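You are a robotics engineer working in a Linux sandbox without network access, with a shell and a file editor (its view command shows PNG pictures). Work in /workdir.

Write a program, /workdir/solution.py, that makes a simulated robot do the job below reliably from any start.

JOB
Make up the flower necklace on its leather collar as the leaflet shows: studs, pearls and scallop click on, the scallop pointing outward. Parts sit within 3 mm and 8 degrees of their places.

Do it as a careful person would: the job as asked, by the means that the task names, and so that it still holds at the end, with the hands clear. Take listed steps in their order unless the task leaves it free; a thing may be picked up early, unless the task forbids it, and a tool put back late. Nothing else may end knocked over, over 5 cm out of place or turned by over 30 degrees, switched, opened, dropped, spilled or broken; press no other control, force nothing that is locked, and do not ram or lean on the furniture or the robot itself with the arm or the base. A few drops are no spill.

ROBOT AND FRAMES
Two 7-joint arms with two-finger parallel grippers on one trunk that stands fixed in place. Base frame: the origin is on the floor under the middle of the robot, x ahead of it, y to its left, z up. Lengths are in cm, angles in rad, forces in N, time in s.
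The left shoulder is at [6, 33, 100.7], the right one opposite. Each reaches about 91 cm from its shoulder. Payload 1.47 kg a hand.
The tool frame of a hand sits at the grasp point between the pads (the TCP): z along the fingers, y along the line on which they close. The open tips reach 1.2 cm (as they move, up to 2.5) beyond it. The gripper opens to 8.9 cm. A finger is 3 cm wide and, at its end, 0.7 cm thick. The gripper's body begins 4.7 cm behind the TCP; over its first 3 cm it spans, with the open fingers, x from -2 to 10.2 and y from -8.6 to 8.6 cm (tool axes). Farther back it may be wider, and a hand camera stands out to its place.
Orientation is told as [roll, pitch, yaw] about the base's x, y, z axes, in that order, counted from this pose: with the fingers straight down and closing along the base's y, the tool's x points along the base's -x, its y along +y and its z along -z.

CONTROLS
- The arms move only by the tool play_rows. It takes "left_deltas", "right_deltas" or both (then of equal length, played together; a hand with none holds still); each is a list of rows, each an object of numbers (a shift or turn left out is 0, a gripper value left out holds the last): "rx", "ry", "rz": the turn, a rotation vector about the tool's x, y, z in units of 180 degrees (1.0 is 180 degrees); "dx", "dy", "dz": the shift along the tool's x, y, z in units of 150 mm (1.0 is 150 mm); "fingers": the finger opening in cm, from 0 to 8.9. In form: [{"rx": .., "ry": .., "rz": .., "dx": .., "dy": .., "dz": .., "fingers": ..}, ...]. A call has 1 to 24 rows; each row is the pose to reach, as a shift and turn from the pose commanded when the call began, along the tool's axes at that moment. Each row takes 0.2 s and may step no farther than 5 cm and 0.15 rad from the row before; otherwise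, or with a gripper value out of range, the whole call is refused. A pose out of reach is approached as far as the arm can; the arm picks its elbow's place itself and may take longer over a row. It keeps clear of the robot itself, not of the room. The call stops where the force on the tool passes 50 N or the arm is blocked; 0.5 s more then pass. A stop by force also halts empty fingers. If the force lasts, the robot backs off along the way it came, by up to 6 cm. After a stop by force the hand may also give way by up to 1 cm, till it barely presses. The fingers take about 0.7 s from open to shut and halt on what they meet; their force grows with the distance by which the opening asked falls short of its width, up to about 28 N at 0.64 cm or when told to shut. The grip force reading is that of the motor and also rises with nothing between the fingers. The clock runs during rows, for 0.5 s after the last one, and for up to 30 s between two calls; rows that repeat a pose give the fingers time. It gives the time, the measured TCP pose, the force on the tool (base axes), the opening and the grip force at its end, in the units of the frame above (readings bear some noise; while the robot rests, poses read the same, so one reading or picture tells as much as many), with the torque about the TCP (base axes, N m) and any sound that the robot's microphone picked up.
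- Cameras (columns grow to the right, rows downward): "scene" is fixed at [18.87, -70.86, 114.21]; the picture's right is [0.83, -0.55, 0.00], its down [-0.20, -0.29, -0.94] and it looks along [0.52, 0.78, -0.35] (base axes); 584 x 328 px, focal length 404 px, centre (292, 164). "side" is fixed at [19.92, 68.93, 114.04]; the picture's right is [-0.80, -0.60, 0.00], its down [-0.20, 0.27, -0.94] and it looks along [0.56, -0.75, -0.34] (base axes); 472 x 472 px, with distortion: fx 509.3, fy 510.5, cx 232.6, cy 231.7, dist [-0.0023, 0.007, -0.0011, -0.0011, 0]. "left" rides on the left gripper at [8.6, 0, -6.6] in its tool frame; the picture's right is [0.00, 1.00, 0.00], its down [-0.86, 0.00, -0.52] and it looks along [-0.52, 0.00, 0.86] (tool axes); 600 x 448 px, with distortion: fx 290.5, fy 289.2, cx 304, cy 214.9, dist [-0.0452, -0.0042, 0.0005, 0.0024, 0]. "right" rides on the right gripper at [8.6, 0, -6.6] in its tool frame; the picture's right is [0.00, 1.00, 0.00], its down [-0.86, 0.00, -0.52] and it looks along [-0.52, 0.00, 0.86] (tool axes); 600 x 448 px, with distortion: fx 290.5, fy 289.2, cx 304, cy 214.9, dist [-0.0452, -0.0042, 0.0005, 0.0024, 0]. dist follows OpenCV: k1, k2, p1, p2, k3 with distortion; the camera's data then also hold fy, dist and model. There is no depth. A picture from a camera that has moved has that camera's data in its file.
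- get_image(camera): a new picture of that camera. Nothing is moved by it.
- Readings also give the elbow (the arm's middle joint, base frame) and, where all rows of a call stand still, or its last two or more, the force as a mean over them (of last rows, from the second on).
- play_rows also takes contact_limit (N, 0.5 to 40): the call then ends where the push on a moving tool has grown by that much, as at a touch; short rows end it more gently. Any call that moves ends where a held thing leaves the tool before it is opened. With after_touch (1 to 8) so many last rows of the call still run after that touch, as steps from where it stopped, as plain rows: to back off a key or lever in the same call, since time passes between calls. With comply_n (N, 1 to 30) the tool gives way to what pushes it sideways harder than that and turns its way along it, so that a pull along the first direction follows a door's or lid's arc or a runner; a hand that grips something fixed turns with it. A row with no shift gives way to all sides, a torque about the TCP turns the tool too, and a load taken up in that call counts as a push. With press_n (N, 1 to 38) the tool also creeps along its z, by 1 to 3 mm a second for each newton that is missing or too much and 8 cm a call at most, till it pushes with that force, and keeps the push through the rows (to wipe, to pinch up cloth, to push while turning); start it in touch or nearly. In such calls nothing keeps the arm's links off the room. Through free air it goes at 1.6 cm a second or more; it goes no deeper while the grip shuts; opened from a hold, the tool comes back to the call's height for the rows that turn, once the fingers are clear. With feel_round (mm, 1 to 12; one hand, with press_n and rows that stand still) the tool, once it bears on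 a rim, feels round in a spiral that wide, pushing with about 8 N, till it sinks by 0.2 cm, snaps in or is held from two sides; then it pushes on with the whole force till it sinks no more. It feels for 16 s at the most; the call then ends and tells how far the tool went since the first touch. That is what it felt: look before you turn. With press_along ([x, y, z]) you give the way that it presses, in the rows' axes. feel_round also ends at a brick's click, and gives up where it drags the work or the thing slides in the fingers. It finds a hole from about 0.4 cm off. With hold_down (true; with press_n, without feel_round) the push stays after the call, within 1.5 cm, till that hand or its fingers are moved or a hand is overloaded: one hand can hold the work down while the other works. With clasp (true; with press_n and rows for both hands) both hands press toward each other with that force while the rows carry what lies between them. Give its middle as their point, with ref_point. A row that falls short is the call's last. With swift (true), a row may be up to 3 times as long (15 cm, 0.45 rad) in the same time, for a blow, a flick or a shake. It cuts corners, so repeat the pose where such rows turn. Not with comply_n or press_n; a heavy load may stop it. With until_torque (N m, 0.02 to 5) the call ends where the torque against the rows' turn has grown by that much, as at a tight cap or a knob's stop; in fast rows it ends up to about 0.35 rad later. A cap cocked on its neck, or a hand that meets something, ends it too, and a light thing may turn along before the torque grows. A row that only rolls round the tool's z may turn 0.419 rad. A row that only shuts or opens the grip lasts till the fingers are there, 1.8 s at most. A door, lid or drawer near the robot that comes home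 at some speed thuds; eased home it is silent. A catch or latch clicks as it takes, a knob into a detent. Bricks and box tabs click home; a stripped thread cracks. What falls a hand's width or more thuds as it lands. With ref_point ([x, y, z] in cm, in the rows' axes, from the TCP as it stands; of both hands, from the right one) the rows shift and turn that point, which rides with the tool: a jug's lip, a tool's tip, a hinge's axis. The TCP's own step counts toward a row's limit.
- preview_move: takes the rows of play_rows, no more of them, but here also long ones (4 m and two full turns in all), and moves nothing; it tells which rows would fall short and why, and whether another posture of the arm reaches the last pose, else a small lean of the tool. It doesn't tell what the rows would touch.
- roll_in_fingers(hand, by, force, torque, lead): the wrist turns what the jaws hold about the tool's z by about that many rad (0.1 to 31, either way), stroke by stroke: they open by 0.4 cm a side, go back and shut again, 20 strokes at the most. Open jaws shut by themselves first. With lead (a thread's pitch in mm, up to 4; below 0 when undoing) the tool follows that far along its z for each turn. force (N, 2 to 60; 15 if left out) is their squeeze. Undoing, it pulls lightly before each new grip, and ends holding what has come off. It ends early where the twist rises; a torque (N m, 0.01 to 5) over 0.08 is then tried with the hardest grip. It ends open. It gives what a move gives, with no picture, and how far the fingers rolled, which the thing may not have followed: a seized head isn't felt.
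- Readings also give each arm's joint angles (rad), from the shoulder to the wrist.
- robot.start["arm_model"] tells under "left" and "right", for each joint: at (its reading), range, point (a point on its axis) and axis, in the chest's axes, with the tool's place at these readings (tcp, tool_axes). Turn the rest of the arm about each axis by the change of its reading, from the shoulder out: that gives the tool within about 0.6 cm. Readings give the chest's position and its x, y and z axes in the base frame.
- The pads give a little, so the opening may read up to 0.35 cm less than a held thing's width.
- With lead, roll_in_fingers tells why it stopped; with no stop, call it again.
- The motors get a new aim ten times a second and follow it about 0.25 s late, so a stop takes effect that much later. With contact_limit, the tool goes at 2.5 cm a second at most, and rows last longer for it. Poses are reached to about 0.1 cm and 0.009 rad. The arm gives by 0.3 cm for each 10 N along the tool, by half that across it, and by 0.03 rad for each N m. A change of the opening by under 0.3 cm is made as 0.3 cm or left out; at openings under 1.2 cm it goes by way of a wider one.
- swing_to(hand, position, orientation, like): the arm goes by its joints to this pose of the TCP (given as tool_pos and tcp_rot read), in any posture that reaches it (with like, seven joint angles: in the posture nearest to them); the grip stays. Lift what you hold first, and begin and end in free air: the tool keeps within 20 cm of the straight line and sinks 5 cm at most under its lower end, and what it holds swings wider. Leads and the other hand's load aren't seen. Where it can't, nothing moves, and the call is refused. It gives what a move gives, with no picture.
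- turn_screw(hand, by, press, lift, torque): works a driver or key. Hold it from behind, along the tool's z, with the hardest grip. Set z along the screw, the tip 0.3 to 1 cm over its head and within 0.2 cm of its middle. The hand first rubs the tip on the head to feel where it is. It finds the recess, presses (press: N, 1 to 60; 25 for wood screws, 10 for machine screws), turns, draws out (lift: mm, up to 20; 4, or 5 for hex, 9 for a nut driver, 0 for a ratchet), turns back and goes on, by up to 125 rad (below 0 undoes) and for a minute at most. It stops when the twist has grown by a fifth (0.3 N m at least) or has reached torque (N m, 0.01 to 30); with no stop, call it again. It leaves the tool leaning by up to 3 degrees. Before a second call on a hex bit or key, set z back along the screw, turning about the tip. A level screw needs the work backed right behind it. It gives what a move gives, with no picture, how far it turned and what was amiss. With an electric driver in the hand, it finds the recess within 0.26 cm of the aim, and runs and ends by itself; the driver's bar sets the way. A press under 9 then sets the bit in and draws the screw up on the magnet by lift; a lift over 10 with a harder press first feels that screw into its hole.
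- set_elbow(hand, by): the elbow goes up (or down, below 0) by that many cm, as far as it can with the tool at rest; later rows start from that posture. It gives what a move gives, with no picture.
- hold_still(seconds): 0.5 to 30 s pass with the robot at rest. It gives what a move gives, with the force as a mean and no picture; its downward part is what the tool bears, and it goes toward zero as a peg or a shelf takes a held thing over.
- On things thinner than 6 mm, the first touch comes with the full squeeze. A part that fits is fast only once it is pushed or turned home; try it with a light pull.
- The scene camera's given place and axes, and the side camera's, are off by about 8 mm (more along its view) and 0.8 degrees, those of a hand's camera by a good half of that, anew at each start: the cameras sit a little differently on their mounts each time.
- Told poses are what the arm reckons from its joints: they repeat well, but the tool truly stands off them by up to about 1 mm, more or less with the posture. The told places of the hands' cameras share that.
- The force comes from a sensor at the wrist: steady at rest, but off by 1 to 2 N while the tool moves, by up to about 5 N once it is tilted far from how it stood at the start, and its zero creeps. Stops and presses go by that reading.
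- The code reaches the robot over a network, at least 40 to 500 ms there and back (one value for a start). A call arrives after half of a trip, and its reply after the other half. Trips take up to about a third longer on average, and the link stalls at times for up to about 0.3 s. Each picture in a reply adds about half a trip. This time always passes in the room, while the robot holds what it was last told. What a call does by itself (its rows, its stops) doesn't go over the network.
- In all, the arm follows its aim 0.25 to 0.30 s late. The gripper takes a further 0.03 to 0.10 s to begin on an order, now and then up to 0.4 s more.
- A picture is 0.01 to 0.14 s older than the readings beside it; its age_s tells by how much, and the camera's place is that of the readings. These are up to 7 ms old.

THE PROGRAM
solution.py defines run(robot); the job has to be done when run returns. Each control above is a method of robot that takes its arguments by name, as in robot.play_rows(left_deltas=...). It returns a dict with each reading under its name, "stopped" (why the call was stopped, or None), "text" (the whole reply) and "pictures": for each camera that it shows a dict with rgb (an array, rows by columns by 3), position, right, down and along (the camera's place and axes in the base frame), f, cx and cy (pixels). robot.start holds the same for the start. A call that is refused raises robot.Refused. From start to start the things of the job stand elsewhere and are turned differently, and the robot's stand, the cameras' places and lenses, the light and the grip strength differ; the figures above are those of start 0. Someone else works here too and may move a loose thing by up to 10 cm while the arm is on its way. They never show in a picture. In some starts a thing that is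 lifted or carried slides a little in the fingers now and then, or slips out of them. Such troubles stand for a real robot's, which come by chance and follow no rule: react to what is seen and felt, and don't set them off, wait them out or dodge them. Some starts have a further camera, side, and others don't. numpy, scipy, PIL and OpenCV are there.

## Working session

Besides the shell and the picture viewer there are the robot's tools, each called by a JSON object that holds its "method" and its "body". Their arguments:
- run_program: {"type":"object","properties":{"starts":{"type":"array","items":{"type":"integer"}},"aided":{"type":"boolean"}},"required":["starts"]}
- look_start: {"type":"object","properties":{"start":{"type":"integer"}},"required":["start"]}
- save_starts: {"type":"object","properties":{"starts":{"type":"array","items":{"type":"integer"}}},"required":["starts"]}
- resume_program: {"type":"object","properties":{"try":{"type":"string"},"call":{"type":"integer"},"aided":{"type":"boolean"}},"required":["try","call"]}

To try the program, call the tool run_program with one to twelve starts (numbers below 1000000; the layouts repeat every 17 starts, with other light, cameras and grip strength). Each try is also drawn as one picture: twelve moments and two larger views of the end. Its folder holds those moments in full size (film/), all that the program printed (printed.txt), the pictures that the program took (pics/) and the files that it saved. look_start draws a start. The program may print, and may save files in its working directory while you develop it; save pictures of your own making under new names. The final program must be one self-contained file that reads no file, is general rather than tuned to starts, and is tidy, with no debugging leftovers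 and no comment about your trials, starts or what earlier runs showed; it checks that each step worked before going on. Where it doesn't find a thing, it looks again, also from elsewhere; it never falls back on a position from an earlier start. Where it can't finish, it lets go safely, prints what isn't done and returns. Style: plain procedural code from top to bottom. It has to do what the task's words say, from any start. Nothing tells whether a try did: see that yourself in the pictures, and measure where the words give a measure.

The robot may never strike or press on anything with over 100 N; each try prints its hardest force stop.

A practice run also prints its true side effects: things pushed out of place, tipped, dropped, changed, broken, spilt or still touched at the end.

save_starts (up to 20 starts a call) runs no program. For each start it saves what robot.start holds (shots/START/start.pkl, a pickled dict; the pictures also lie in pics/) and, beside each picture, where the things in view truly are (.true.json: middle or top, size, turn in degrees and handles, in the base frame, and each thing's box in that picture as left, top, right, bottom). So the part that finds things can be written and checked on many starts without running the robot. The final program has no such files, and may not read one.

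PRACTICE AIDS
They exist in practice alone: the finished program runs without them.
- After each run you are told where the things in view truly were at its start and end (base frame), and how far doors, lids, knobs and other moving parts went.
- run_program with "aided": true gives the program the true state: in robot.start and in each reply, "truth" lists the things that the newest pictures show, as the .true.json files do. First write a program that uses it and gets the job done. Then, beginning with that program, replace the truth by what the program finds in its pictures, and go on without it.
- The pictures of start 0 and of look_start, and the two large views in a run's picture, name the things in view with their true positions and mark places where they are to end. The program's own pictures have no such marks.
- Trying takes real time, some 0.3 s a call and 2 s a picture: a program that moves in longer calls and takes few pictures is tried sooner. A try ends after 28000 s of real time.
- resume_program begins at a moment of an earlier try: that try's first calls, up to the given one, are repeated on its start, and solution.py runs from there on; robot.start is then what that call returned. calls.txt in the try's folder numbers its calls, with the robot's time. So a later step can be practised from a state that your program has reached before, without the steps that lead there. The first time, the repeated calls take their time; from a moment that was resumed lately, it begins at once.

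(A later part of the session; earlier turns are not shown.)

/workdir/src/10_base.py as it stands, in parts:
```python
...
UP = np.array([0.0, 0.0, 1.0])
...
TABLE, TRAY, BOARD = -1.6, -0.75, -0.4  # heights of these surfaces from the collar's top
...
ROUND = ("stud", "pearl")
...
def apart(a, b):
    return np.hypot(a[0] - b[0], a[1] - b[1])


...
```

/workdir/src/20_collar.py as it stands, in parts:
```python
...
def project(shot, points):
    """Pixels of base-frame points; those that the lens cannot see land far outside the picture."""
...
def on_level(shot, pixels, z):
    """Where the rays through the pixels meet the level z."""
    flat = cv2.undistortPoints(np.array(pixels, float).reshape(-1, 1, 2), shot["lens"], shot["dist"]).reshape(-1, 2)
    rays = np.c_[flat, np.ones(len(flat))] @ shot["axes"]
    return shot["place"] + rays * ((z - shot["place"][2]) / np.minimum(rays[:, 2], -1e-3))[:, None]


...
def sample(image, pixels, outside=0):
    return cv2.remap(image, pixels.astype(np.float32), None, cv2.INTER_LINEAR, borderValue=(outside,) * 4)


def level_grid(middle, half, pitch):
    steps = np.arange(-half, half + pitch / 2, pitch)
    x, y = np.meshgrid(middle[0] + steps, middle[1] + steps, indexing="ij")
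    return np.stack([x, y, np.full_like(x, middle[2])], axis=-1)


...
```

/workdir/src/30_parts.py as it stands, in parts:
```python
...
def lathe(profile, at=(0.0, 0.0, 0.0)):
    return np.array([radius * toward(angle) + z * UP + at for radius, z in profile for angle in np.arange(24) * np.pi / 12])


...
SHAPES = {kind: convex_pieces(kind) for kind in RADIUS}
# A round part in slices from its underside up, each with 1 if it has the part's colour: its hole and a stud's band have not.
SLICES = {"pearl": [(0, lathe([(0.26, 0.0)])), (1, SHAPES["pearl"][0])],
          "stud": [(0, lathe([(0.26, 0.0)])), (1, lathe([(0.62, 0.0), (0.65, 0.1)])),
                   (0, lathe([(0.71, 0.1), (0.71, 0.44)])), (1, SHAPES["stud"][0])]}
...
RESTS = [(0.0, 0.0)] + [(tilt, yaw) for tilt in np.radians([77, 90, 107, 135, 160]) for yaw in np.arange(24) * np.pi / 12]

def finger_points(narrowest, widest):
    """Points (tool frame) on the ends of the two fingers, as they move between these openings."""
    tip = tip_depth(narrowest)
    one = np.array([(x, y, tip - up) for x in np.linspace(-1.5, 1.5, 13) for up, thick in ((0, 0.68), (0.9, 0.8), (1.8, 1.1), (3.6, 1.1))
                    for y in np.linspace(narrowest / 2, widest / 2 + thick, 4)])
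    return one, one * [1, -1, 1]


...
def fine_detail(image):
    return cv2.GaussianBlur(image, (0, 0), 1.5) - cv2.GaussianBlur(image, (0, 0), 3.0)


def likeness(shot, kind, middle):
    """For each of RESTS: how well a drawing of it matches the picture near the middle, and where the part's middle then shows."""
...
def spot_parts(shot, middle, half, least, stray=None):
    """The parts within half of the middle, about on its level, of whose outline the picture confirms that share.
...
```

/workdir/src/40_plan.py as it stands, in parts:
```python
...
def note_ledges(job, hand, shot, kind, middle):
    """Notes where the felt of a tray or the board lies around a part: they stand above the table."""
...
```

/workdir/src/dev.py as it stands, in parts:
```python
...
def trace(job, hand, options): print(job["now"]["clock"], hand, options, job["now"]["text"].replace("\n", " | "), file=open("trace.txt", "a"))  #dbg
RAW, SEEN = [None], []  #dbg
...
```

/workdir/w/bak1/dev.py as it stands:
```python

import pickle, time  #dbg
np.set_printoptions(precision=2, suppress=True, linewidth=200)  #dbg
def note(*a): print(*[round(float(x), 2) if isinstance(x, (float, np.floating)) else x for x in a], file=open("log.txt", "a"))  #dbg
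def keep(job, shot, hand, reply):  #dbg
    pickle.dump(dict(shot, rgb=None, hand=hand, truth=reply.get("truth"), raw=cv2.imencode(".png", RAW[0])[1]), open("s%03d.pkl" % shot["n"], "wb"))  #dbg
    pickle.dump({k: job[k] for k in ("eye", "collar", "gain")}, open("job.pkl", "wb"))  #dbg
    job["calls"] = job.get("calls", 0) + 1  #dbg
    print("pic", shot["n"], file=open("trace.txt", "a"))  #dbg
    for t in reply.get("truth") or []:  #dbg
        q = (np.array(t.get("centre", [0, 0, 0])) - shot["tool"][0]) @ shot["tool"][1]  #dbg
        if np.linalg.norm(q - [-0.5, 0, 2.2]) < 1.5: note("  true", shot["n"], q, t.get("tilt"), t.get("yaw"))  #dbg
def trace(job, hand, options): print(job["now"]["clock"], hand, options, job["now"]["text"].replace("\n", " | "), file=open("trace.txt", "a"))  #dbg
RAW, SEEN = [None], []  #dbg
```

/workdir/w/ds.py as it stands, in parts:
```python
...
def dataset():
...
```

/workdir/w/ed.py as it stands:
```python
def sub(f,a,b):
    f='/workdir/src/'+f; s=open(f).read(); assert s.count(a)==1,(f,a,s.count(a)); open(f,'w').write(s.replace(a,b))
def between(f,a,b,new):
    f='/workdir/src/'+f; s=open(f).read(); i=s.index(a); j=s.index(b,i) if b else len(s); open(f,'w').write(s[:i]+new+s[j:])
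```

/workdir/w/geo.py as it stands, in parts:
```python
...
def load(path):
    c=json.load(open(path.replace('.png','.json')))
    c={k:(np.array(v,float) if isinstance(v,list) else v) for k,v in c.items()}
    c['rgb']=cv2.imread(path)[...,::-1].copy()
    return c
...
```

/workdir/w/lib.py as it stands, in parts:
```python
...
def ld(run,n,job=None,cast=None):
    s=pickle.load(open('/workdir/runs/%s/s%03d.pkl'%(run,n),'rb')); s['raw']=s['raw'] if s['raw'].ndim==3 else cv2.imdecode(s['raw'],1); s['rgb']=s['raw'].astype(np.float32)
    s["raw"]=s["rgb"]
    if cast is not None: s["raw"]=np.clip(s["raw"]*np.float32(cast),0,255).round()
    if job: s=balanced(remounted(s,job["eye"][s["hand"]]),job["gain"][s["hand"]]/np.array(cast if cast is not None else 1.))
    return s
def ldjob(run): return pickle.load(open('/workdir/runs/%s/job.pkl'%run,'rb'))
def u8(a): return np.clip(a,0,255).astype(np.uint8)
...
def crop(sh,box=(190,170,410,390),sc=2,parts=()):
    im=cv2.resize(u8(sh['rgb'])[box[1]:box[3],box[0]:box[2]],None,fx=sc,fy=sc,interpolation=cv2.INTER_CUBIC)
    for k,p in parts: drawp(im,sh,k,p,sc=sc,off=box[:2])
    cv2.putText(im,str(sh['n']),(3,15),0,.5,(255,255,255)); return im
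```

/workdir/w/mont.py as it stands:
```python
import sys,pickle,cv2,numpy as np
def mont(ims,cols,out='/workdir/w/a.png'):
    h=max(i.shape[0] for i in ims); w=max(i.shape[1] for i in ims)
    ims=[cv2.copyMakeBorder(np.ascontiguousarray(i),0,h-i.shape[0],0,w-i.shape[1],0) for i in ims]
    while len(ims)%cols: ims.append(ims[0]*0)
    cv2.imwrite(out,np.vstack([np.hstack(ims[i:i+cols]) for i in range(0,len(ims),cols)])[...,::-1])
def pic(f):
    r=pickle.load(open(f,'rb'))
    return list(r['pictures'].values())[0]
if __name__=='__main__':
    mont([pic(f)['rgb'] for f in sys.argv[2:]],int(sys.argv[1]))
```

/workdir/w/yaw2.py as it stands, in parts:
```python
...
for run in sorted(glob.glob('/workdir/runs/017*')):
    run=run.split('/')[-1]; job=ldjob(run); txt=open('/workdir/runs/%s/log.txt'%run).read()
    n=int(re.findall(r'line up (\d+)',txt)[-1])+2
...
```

View /workdir/w/a.png

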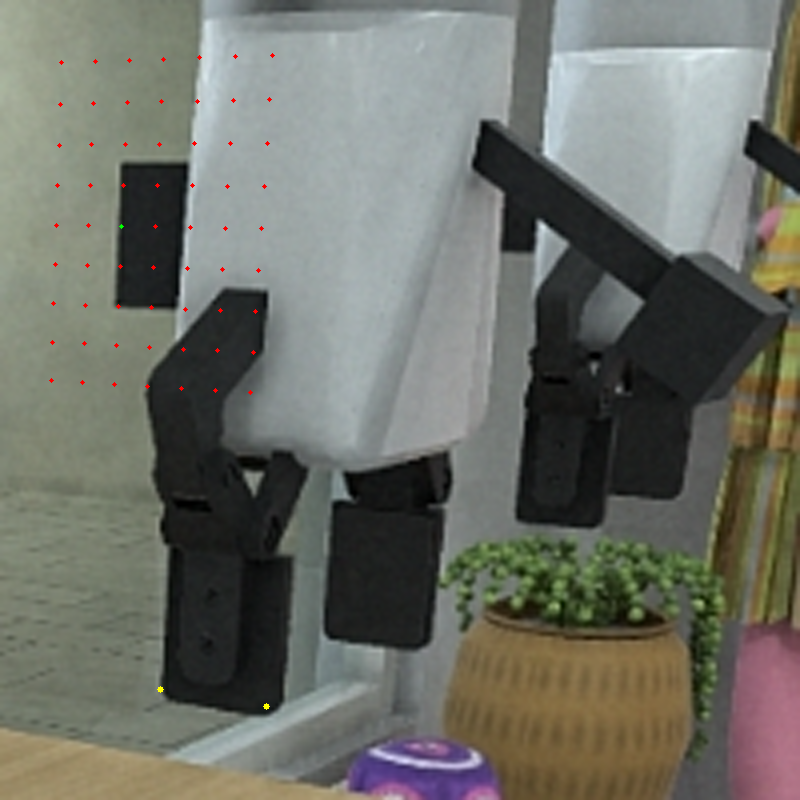

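```bash
cd /workdir/w; cat > v1.py <<'P'
from lib import *
import re
def pics(run,a,b):
    L=open('/workdir/runs/%s/log.txt'%run).read(); L=L[L.index(a):]; L=L[:L.index(b)]
    return sorted(set(int(m) for m in re.findall(r'tipped (\d+)',L)))
ims=[]
for run,c,ns in (('026_start2036',[68.92,-18.23,74.56],range(105,112)),('026_start2036',[62.,-12.8,75.8],range(110,124)),('026_start2037',[62,7,75.8],range(150,200)),('026_start2042',[73.5,4.5,76.4],range(20,60)),
   ('026_start2043',[72.66,11.5,74.7],range(150,170)),('026_start2041',[63.37,11.28,74.7],range(150,200))):
    job=ldjob(run); row=[]
    for n in ns:
        if not os.path.exists('/workdir/runs/%s/s%03d.pkl'%(run,n)): break
        sh=ld(run,n,job); p=project(sh,np.array(c)).astype(int); h=30
        if not (h<p[0]<600-h and h<p[1]<448-h) or apart(sh['place'],c)>12: continue
        t=[t for t in sh['truth'] if apart(t.get('centre',[0,0]),c)<1]
        if not t: continue
        im=crop(sh,(p[0]-h,p[1]-h,p[0]+h,p[1]+h),2); cv2.putText(im,'%s %d'%(t[0].get('tilt'),t[0]['yaw']),(3,115),0,.4,(255,255,0)); row.append(im)
        if len(row)==10: break
    ims.append(np.hstack(row+[np.zeros((120,120,3),np.uint8)]*(10-len(row))))
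cv2.imwrite('a.png',np.vstack(ims)[...,::-1])
P
python3 v1.py
```

```text
(no output)
```

View /workdir/w/a.png

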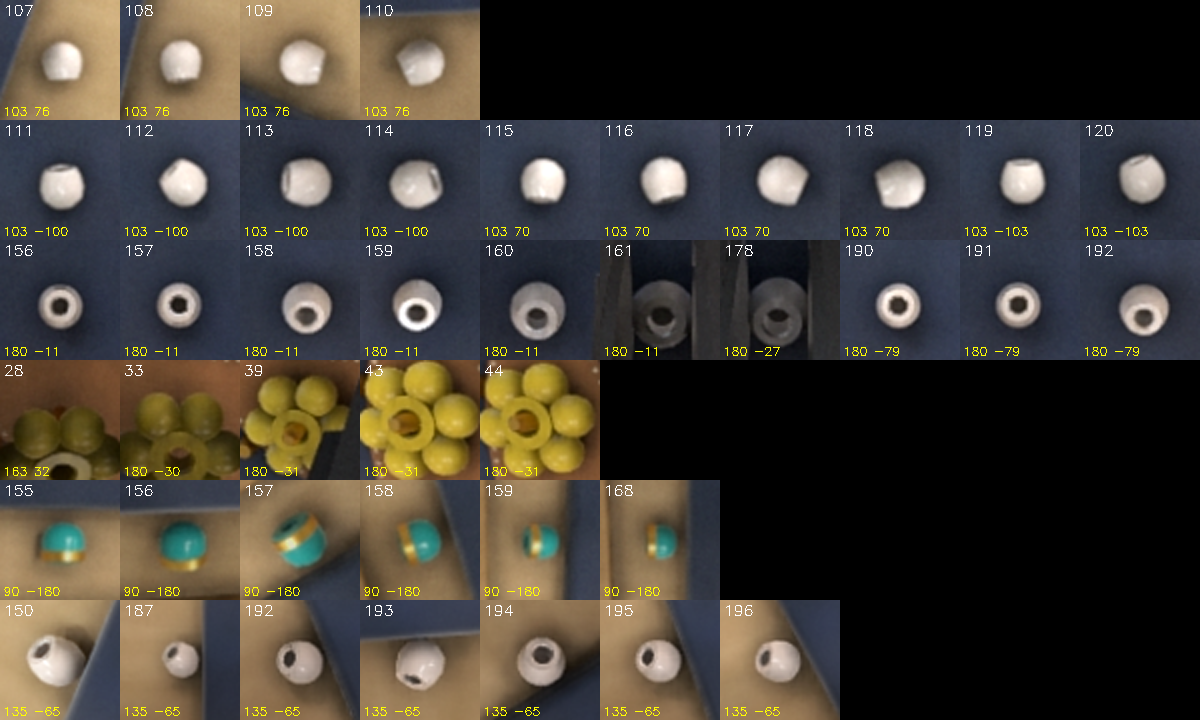

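```bash
cd /workdir/w; cat > v2.py <<'P'
from lib import *
run='026_start2036'; job=ldjob(run); c=np.array([61.92,-12.83,75.86])
shots=[ld(run,n,job) for n in (112,113,114)]
M=np.array([likeness(s,'pearl',c) for s in shots])[:,:,0]
for i in np.argsort(-M.mean(0))[:8]: print(np.degrees(RESTS[i]),M[:,i])
ims=[]
for shot in shots:
  row=[]
  middle=c;kind='pearl'
  pixel = project(shot, middle)
  rgb = cv2.resize(cv2.getRectSubPix(shot["rgb"], (40, 40), pixel), None, fx=3, fy=3, interpolation=cv2.INTER_CUBIC)
  row+=[u8(rgb[...,2]),u8(128+8*fine_detail(rgb[...,2]))]
  for rest in np.radians([(77,30),(107,210),(103,205),(90,210)]):
        axes, drawing = Rotation.from_euler("yz", rest).as_matrix(), np.zeros((120, 120), np.float32)
        for shade, points in SLICES[kind][::1 if (shot["place"] - middle) @ axes[:, 2] > 0 else -1]:
            corners = (project(shot, middle + (points - 0.65 * UP) @ axes.T) - pixel) * 3 + 60
            cv2.fillConvexPoly(drawing, cv2.convexHull(np.int32(corners)), shade)
        row+=[u8(drawing*200),u8(128+1200*fine_detail(cv2.GaussianBlur(drawing, (0, 0), 2.0)))]
  ims.append(np.hstack(row))
cv2.imwrite('a.png',np.vstack(ims))
P
python3 v2.py
```

```text
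[77. 30.] [0.84 0.8  0.79]
[77. 15.] [0.84 0.8  0.76]
[107. 195.] [0.8  0.77 0.8 ]
[ 77. 210.] [0.87 0.81 0.68]
[ 77. 195.] [0.85 0.71 0.8 ]
[107. 210.] [0.8  0.78 0.77]
[77. 45.] [0.81 0.77 0.74]
[90. 30.] [0.77 0.75 0.77]
```

View /workdir/w/a.png

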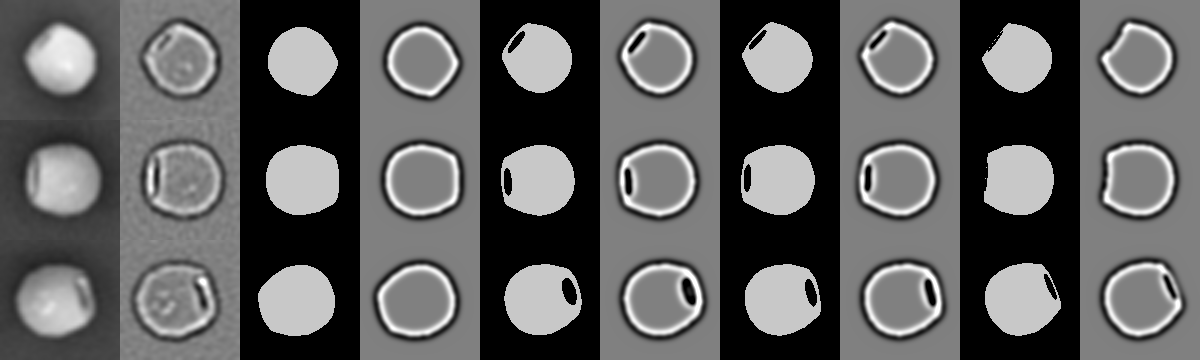

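```bash
cd /workdir/w; cat > ds2.py <<'P'
from ds import *
def dataset2():
    """(run, job, kind, centre, tilt, [n above, n side, n side]) from the recoveries"""
    out=[(run,job,k,c,tilt,[n+1,n+2,n+4]) for run,job,k,c,tilt,yaw,n in dataset() if k in ROUND]
    for f in sorted(glob.glob('/workdir/runs/02[6-9]*/log.txt')):
        run=f.split('/')[-2]; job=ldjob(run); N=len(glob.glob('/workdir/runs/%s/s*.pkl'%run)); last=None
        T=open('/workdir/runs/%s/trace.txt'%run).read()
        sh=[pickle.load(open('/workdir/runs/%s/s%03d.pkl'%(run,n),'rb')) for n in range(1,N+1)]
        for l in open(f):
            if not l.startswith('rests'): continue
            m=re.findall(r'\[(.*?)\]',l); c=np.array(m[1].split(),float)
            for n in range(last or 0,N-2):
                if apart(sh[n]['place'],c)<3 and all(abs(np.linalg.norm(sh[n+j]['place']-c)-16.5)<1.5 and 4<apart(sh[n+j]['place'],c)<12 for j in (1,2)):
                    t=[t for t in sh[n]['truth'] if t['name'] in('pearl','turquoise stud') and apart(t['centre'],c)<0.7]
                    last=n+1
                    if t and not any(o[0]==run and apart(o[3],t[0]['centre'])<0.05 and o[4]==t[0].get('tilt',0) and t[0].get('tilt',0)in(90,180,135) for o in out): out.append((run,job,t[0]['name'].split()[-1],np.array(t[0]['centre']),t[0].get('tilt',0),[n+1,n+2,n+3]))
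                    break
    return out
if __name__=='__main__':
    D=dataset2(); pickle.dump(D,open('ds2.pkl','wb')); import collections; print(len(D),sorted(collections.Counter((d[2],d[4]) for d in D).items()))
P
python3 ds2.py
cat > v3.py <<'P'
from lib import *
D=pickle.load(open('ds2.pkl','rb'))
RESTS.append((np.pi,0.0))
A=np.array([Rotation.from_euler("yz", r).as_matrix()[:,2] for r in RESTS])
S=[(d,[ld(d[0],n,d[1]) for n in d[5]]) for d in D if d[2]==sys.argv[1]]
for shade,rad in eval(sys.argv[2]):
    SLICES[sys.argv[1]][0]=(shade,lathe([(rad,0.0)]))
    res={}
    for (run,job,k,c,tilt,ns),shots in S:
        M=np.array([likeness(s,k,c) for s in shots])[:,:,0].mean(0); b=M.argmax()
        ok=abs(np.degrees(RESTS[b][0])-tilt)<16
        res.setdefault(tilt//10*10,[]).append((M[b]-M[A@A[b]<0.7].max())*(1 if ok else -1))
    print(shade,rad,{t:(round(min(v),3),round(np.mean(v),3)) for t,v in sorted(res.items())})
P
(python3 v3.py pearl "[(0,.26),(.35,.26),(.55,.26),(.7,.26)]" & python3 v3.py stud "[(0,.26),(.5,.26)]"; wait) | sed 's/np.float64//g'
```

```text
122 [(('pearl', 0), 10), (('pearl', 74), 5), (('pearl', 76), 1), (('pearl', 78), 13), (('pearl', 103), 8), (('pearl', 107), 3), (('pearl', 108), 4), (('pearl', 120), 1), (('pearl', 135), 14), (('pearl', 157), 3), (('pearl', 179), 2), (('pearl', 180), 3), (('stud', 0), 21), (('stud', 90), 28), (('stud', 111), 1), (('stud', 146), 4), (('stud', 168), 1)]
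0 0.26 {0: ((0.141), (0.251)), 90: ((0.075), (0.179)), 110: ((0.238), (0.238)), 140: ((0.062), (0.109)), 160: ((0.117), (0.117))}
0.5 0.26 {0: ((0.089), (0.232)), 90: ((0.091), (0.18)), 110: ((0.272), (0.272)), 140: ((0.063), (0.106)), 160: ((0.112), (0.112))}
0 0.26 {0: ((0.072), (0.123)), 70: ((0.02), (0.076)), 100: ((-0.027), (0.058)), 120: ((0.084), (0.084)), 130: ((0.119), (0.18)), 150: ((0.183), (0.224)), 170: ((0.209), (0.216)), 180: ((0.208), (0.224))}
0.35 0.26 {0: ((0.057), (0.066)), 70: ((0.019), (0.073)), 100: ((0.005), (0.063)), 120: ((0.086), (0.086)), 130: ((0.115), (0.164)), 150: ((0.148), (0.185)), 170: ((0.168), (0.172)), 180: ((0.169), (0.18))}
0.55 0.26 {0: ((0.03), (0.038)), 70: ((0.016), (0.068)), 100: ((0.015), (0.062)), 120: ((0.079), (0.079)), 130: ((0.103), (0.145)), 150: ((0.117), (0.151)), 170: ((0.129), (0.132)), 180: ((0.132), (0.14))}
0.7 0.26 {0: ((0.013), (0.022)), 70: ((0.007), (0.062)), 100: ((0.016), (0.058)), 120: ((0.069), (0.069)), 130: ((0.089), (0.124)), 150: ((0.088), (0.12)), 170: ((0.091), (0.094)), 180: ((0.096), (0.101))}
```

```bash
cd /workdir/w; python3 - <<'P'
from ed import *
between('30_parts.py','# A round part in slices','def finger_points','''# A round part in slices from its underside up, each with 1 if it has the part's colour: a stud's band has not.
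SLICES = {"pearl": [(1, SHAPES["pearl"][0])],
          "stud": [(1, lathe([(0.62, 0.0), (0.65, 0.1)])), (0, lathe([(0.71, 0.1), (0.71, 0.44)])), (1, SHAPES["stud"][0])]}
HOLE = lathe([(0.26, 0.0)])
# How a round part can rest, upright first: its tilt, and the way that its top points.
RESTS = [(0.0, 0.0), (np.pi, 0.0)] + [(tilt, k * np.pi / 12) for tilt in np.radians([77, 90, 107, 135, 160]) for k in range(24)]


''')
sub('30_parts.py','''        for shade, points in SLICES[kind][::1 if (shot["place"] - middle) @ axes[:, 2] > 0 else -1]:
''','''        facing = (shot["place"] - middle) @ axes[:, 2] / np.linalg.norm(shot["place"] - middle)
        for shade, points in SLICES[kind] if facing > 0 else SLICES[kind][::-1] + [(0.6 * (1 + facing), HOLE)]:
''')
P
cat > v3.py <<'P'
from lib import *
D=pickle.load(open('ds2.pkl','rb'))
A=np.array([Rotation.from_euler("yz", r).as_matrix()[:,2] for r in RESTS])
S=[(d,[ld(d[0],n,d[1]) for n in d[5]]) for d in D if d[2]==sys.argv[1]]
res={}
for (run,job,k,c,tilt,ns),shots in S:
    M=np.array([likeness(s,k,c) for s in shots])[:,:,0].mean(0); b=M.argmax()
    ok=abs(np.degrees(RESTS[b][0])-tilt)<16
    res.setdefault(tilt//10*10,[]).append((M[b]-M[A@A[b]<0.7].max())*(1 if ok else -1))
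print({t:(round(min(v),3),round(np.mean(v),3)) for t,v in sorted(res.items())})
P
(python3 v3.py pearl  & python3 v3.py stud ; wait) | sed 's/np.float64//g'
cat > v4.py <<'P'
from lib import *
kind=sys.argv[1]; name={'pearl':'pearl','stud':'turquoise stud'}[kind]
rng=np.random.default_rng(0); rows=[]
for f in sorted(glob.glob('/workdir/runs/02[56]*/job.pkl')):
    run=f.split('/')[-2]; job=ldjob(run); N=len(glob.glob('/workdir/runs/%s/s*.pkl'%run)); cnt=0
    for n in rng.permutation(np.arange(8,N+1)):
        s=ld(run,n,job)
        if s['opening']<8 or s['place'][2]<92: continue
        cnt+=1
        if cnt>22: break
        cz=job['collar'][s['hand']][2]; far=s['place'][2]>96.5
        mid=on_level(s,[304,215],cz+TRAY)[0] if far else np.r_[s['place'][:2],cz+TRAY]
        SEEN.clear(); spot_parts(s,mid,16 if far else 12,0.63,kind)
        for k,p,best,sup in list(SEEN):
            if k!=kind or sup>0.63 and best>0.55: continue
            if kind=='pearl' and sup<0.2: continue
            px=project(s,p[:3]+0.6*UP)
            t=[t for t in s['truth'] if t['name']==name and np.linalg.norm(project(s,np.array(t['centre']))-px)<9]
            lk=likeness(s,kind,p[:3]+0.65*UP)[:,0].max()
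            rows.append((run,n,bool(t),t[0].get('tilt',0) if t else -1,best,sup,lk,p))
pickle.dump(rows,open('v4_%s.pkl'%kind,'wb'))
for tr in (True,False):
    a=np.array([r[4:7] for r in rows if r[2]==tr and (not tr or r[3]>5)])
    if len(a): print(kind,tr,len(a),np.percentile(a,[0,5,25,50,75,95,100],axis=0).T)
P
(python3 v4.py pearl & python3 v4.py stud; wait)
```

```text
{0: ((0.137), (0.247)), 90: ((0.086), (0.185)), 110: ((0.269), (0.269)), 140: ((0.063), (0.1)), 160: ((0.116), (0.116))}
{0: ((0.061), (0.114)), 70: ((0.023), (0.074)), 100: ((0.008), (0.063)), 120: ((0.089), (0.089)), 130: ((0.127), (0.177)), 150: ((0.174), (0.211)), 170: ((0.207), (0.213)), 180: ((0.207), (0.222))}
stud True 56 [[0.48 0.52 0.7  0.76 0.81 0.89 0.93]
 [0.18 0.22 0.49 0.56 0.6  0.62 0.7 ]
 [0.39 0.47 0.51 0.53 0.61 0.7  0.71]]
stud False 9 [[0.36 0.43 0.57 0.65 0.93 0.94 0.94]
 [0.09 0.1  0.31 0.38 0.45 0.53 0.57]
 [0.33 0.4  0.52 0.54 0.59 0.76 0.78]]
pearl True 20 [[0.63 0.65 0.75 0.9  0.93 0.94 0.94]
 [0.39 0.46 0.53 0.56 0.6  0.62 0.63]
 [0.37 0.4  0.47 0.59 0.71 0.85 0.87]]
pearl False 403 [[0.45 0.46 0.52 0.57 0.62 0.74 0.82]
 [0.2  0.21 0.26 0.32 0.44 0.62 0.76]
 [0.14 0.19 0.25 0.29 0.32 0.38 0.42]]
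```

```bash
cd /workdir/w; python3 - <<'P'
from lib import *
R=pickle.load(open('v4_pearl.pkl','rb'))
for b,s,l in ((.55,.3,0),(.6,.35,0),(.55,.3,.36),(.55,.3,.38),(.6,.35,.36)):
    print(b,s,l,[(sum(r[4]>b and r[5]>s and r[6]>l for r in R if r[2]==t),sum(r[2]==t for r in R)) for t in (True,False)])
print([(r[0][-4:],r[1],r[7][:2].round(0).tolist(),round(r[4],2),round(r[5],2)) for r in R if not r[2] and r[4]>.55 and r[5]>.3 and r[6]>.36])
P
```

```text
0.55 0.3 0 [(np.int64(24), 28), (np.int64(141), 403)]
0.6 0.35 0 [(np.int64(24), 28), (np.int64(61), 403)]
0.55 0.3 0.36 [(np.int64(24), 28), (np.int64(16), 403)]
0.55 0.3 0.38 [(np.int64(23), 28), (np.int64(5), 403)]
0.6 0.35 0.36 [(np.int64(24), 28), (np.int64(10), 403)]
[('2031', np.int64(36), [61.0, 18.0], 0.67, np.float64(0.46)), ('2036', np.int64(112), [69.0, -7.0], 0.63, np.float64(0.61)), ('2038', np.int64(149), [68.0, 2.0], 0.61, np.float64(0.55)), ('2040', np.int64(135), [70.0, -7.0], 0.63, np.float64(0.57)), ('2040', np.int64(135), [69.0, 1.0], 0.62, np.float64(0.56)), ('2040', np.int64(135), [68.0, 2.0], 0.61, np.float64(0.62)), ('2040', np.int64(135), [68.0, -9.0], 0.58, np.float64(0.54)), ('2040', np.int64(135), [68.0, 3.0], 0.56, np.float64(0.3)), ('2040', np.int64(136), [70.0, -7.0], 0.64, np.float64(0.57)), ('2040', np.int64(136), [69.0, 1.0], 0.61, np.float64(0.58)), ('2040', np.int64(136), [68.0, -9.0], 0.57, np.float64(0.46)), ('2040', np.int64(136), [68.0, 3.0], 0.57, np.float64(0.32)), ('2041', np.int64(131), [70.0, -7.0], 0.62, np.float64(0.55)), ('2041', np.int64(168), [71.0, -8.0], 0.58, np.float64(0.31)), ('2041', np.int64(164), [69.0, -9.0], 0.61, np.float64(0.63)), ('2043', np.int64(290), [59.0, -15.0], 0.57, np.float64(0.36))]
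```

```bash
cd /workdir/w; cat > v5.py <<'P'
from lib import *
ims=[]
for run,c,n in (('026_start2043',[72.66,11.5,74.7],155),('026_start2041',[63.37,11.28,74.7],192)):
    job=ldjob(run); sh=ld(run,n,job); hand=sh['hand']
    note_ledges(job,hand,sh,'stud',np.r_[c,0.])
    im=cv2.resize(u8(sh['rgb']),None,fx=2,fy=2)
    for x,y,r,z in job['ledges']: cv2.circle(im,tuple(np.int32(project(sh,np.array([x,y,z]))*2)),1,(255,0,0) if r<.5 else (0,255,0),-1)
    p=np.int32(project(sh,np.array(c))*2); ims.append(im[max(0,p[1]-300):,max(0,p[0]-300):][:500,:600])
cv2.imwrite('a.png',np.hstack(ims)[...,::-1])
P
python3 v5.py; grep -A8 "2 497.8" ../runs/026_start2043/log.txt | grep -v tipped | cut -c1-120; awk '/2 497.8/,/3 523.4/' ../runs/026_start2043/log.txt | grep "^plan\|touch" | tail -3
```

```text
===== ('stud', (-2.49, 4.955, 0.9, 0.0), 1.45) 2 497.8
plan stud 4.04 [-0.13 -0.4   0.36]
plan stud 4.15 [-0.26 -0.4   0.29]
upright 0.37 0.43
rests [ 90. 270.] 0.54 [72.65 11.53 74.7 ]
plan stud 0.86 [ 0.   -2.01  0.22]
plan stud 4.15 [-0.26 -0.4   0.29]
plan stud 0.86 [ 0.   -2.01  0.22]
touch True 1.27 [0.9 0.2 0.5]
```

View /workdir/w/a.png

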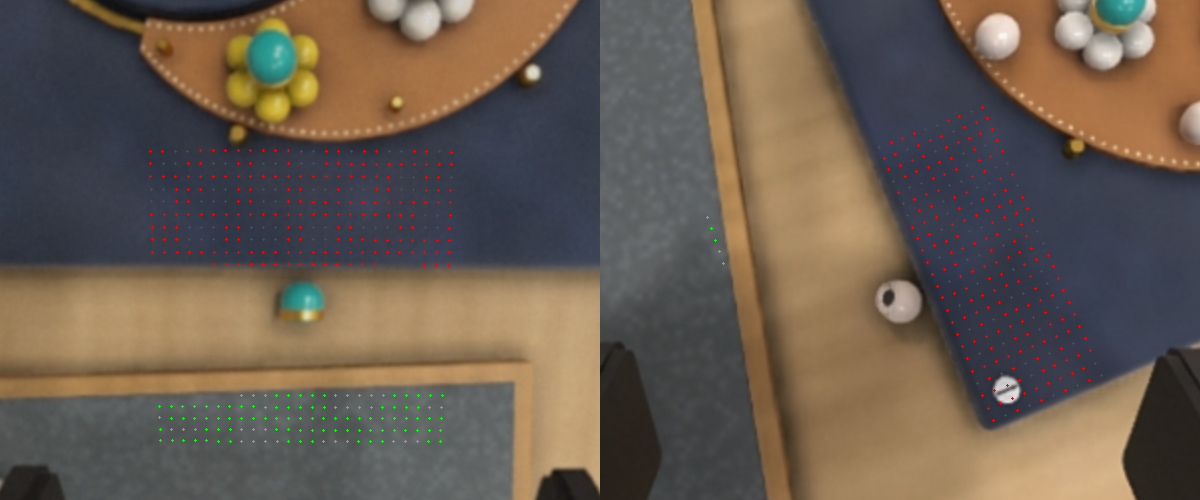

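```bash
cd /workdir/w; python3 - <<'P'
from lib import *
import json
f=glob.glob('/workdir/shots/17/pics/*.true.json')
seen=set()
for g in f:
    for t in json.load(open(g))['things']:
        if t['name'] not in seen: seen.add(t['name']); print({k:v for k,v in t.items() if k!='box'})
run='026_start2043'; job=ldjob(run)
ims=[]
for z in (74.8,75.0,75.2,75.5):
    g=level_grid([67,15.5,z],3,0.02); a=[sample(ld(run,n,job)['rgb'],project(ld(run,n,job),g)) for n in (156,157)]
    ims.append(u8(np.dstack([a[0][...,0],a[1][...,0],a[1][...,0]])))
cv2.imwrite('a.png',np.hstack(ims)[...,::-1])
P
cat ../runs/024*/log.txt ../runs/021*/log.txt | grep "^plan" | awk '{k=$2; v=($3=="flower")?$4:$3; print k,v}' | sort -k1,1 -k2,2g | awk '{c[$1]++; if(c[$1]<=6) s[$1]=s[$1]" "$2} END{for(k in c) print k,c[k],s[k]}'
```

```text
{'name': 'resin flower', 'centre': [66.4, 28.0, 75.2], 'size': [4.0, 4.0, 0.9], 'yaw': -97.0, 'tilt': 0, 'foot_top_z': [74.8, 75.7]}
{'name': 'turquoise stud', 'centre': [60.2, 35.3, 75.5], 'size': [1.4, 1.4, 1.3], 'yaw': -97.0, 'tilt': 0, 'foot_top_z': [74.8, 76.1]}
{'name': 'pearl', 'centre': [59.4, 28.9, 75.4], 'size': [1.4, 1.4, 1.3], 'yaw': -97.0, 'tilt': 0, 'foot_top_z': [74.8, 76.1]}
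scallop 64  2.7 2.7 2.7 2.71 2.71 2.71
red 64  2.83 2.83 2.83 2.83 2.84 2.84
yellow 133  2.0 2.87 2.87 2.87 2.87 2.88
white 138  2.84 2.84 2.84 2.84 2.85 2.85
pearl 393  1.61 1.61 1.61 1.61 1.61 1.61
stud 320  0.37 0.53 0.54 0.6 0.66 0.68
```

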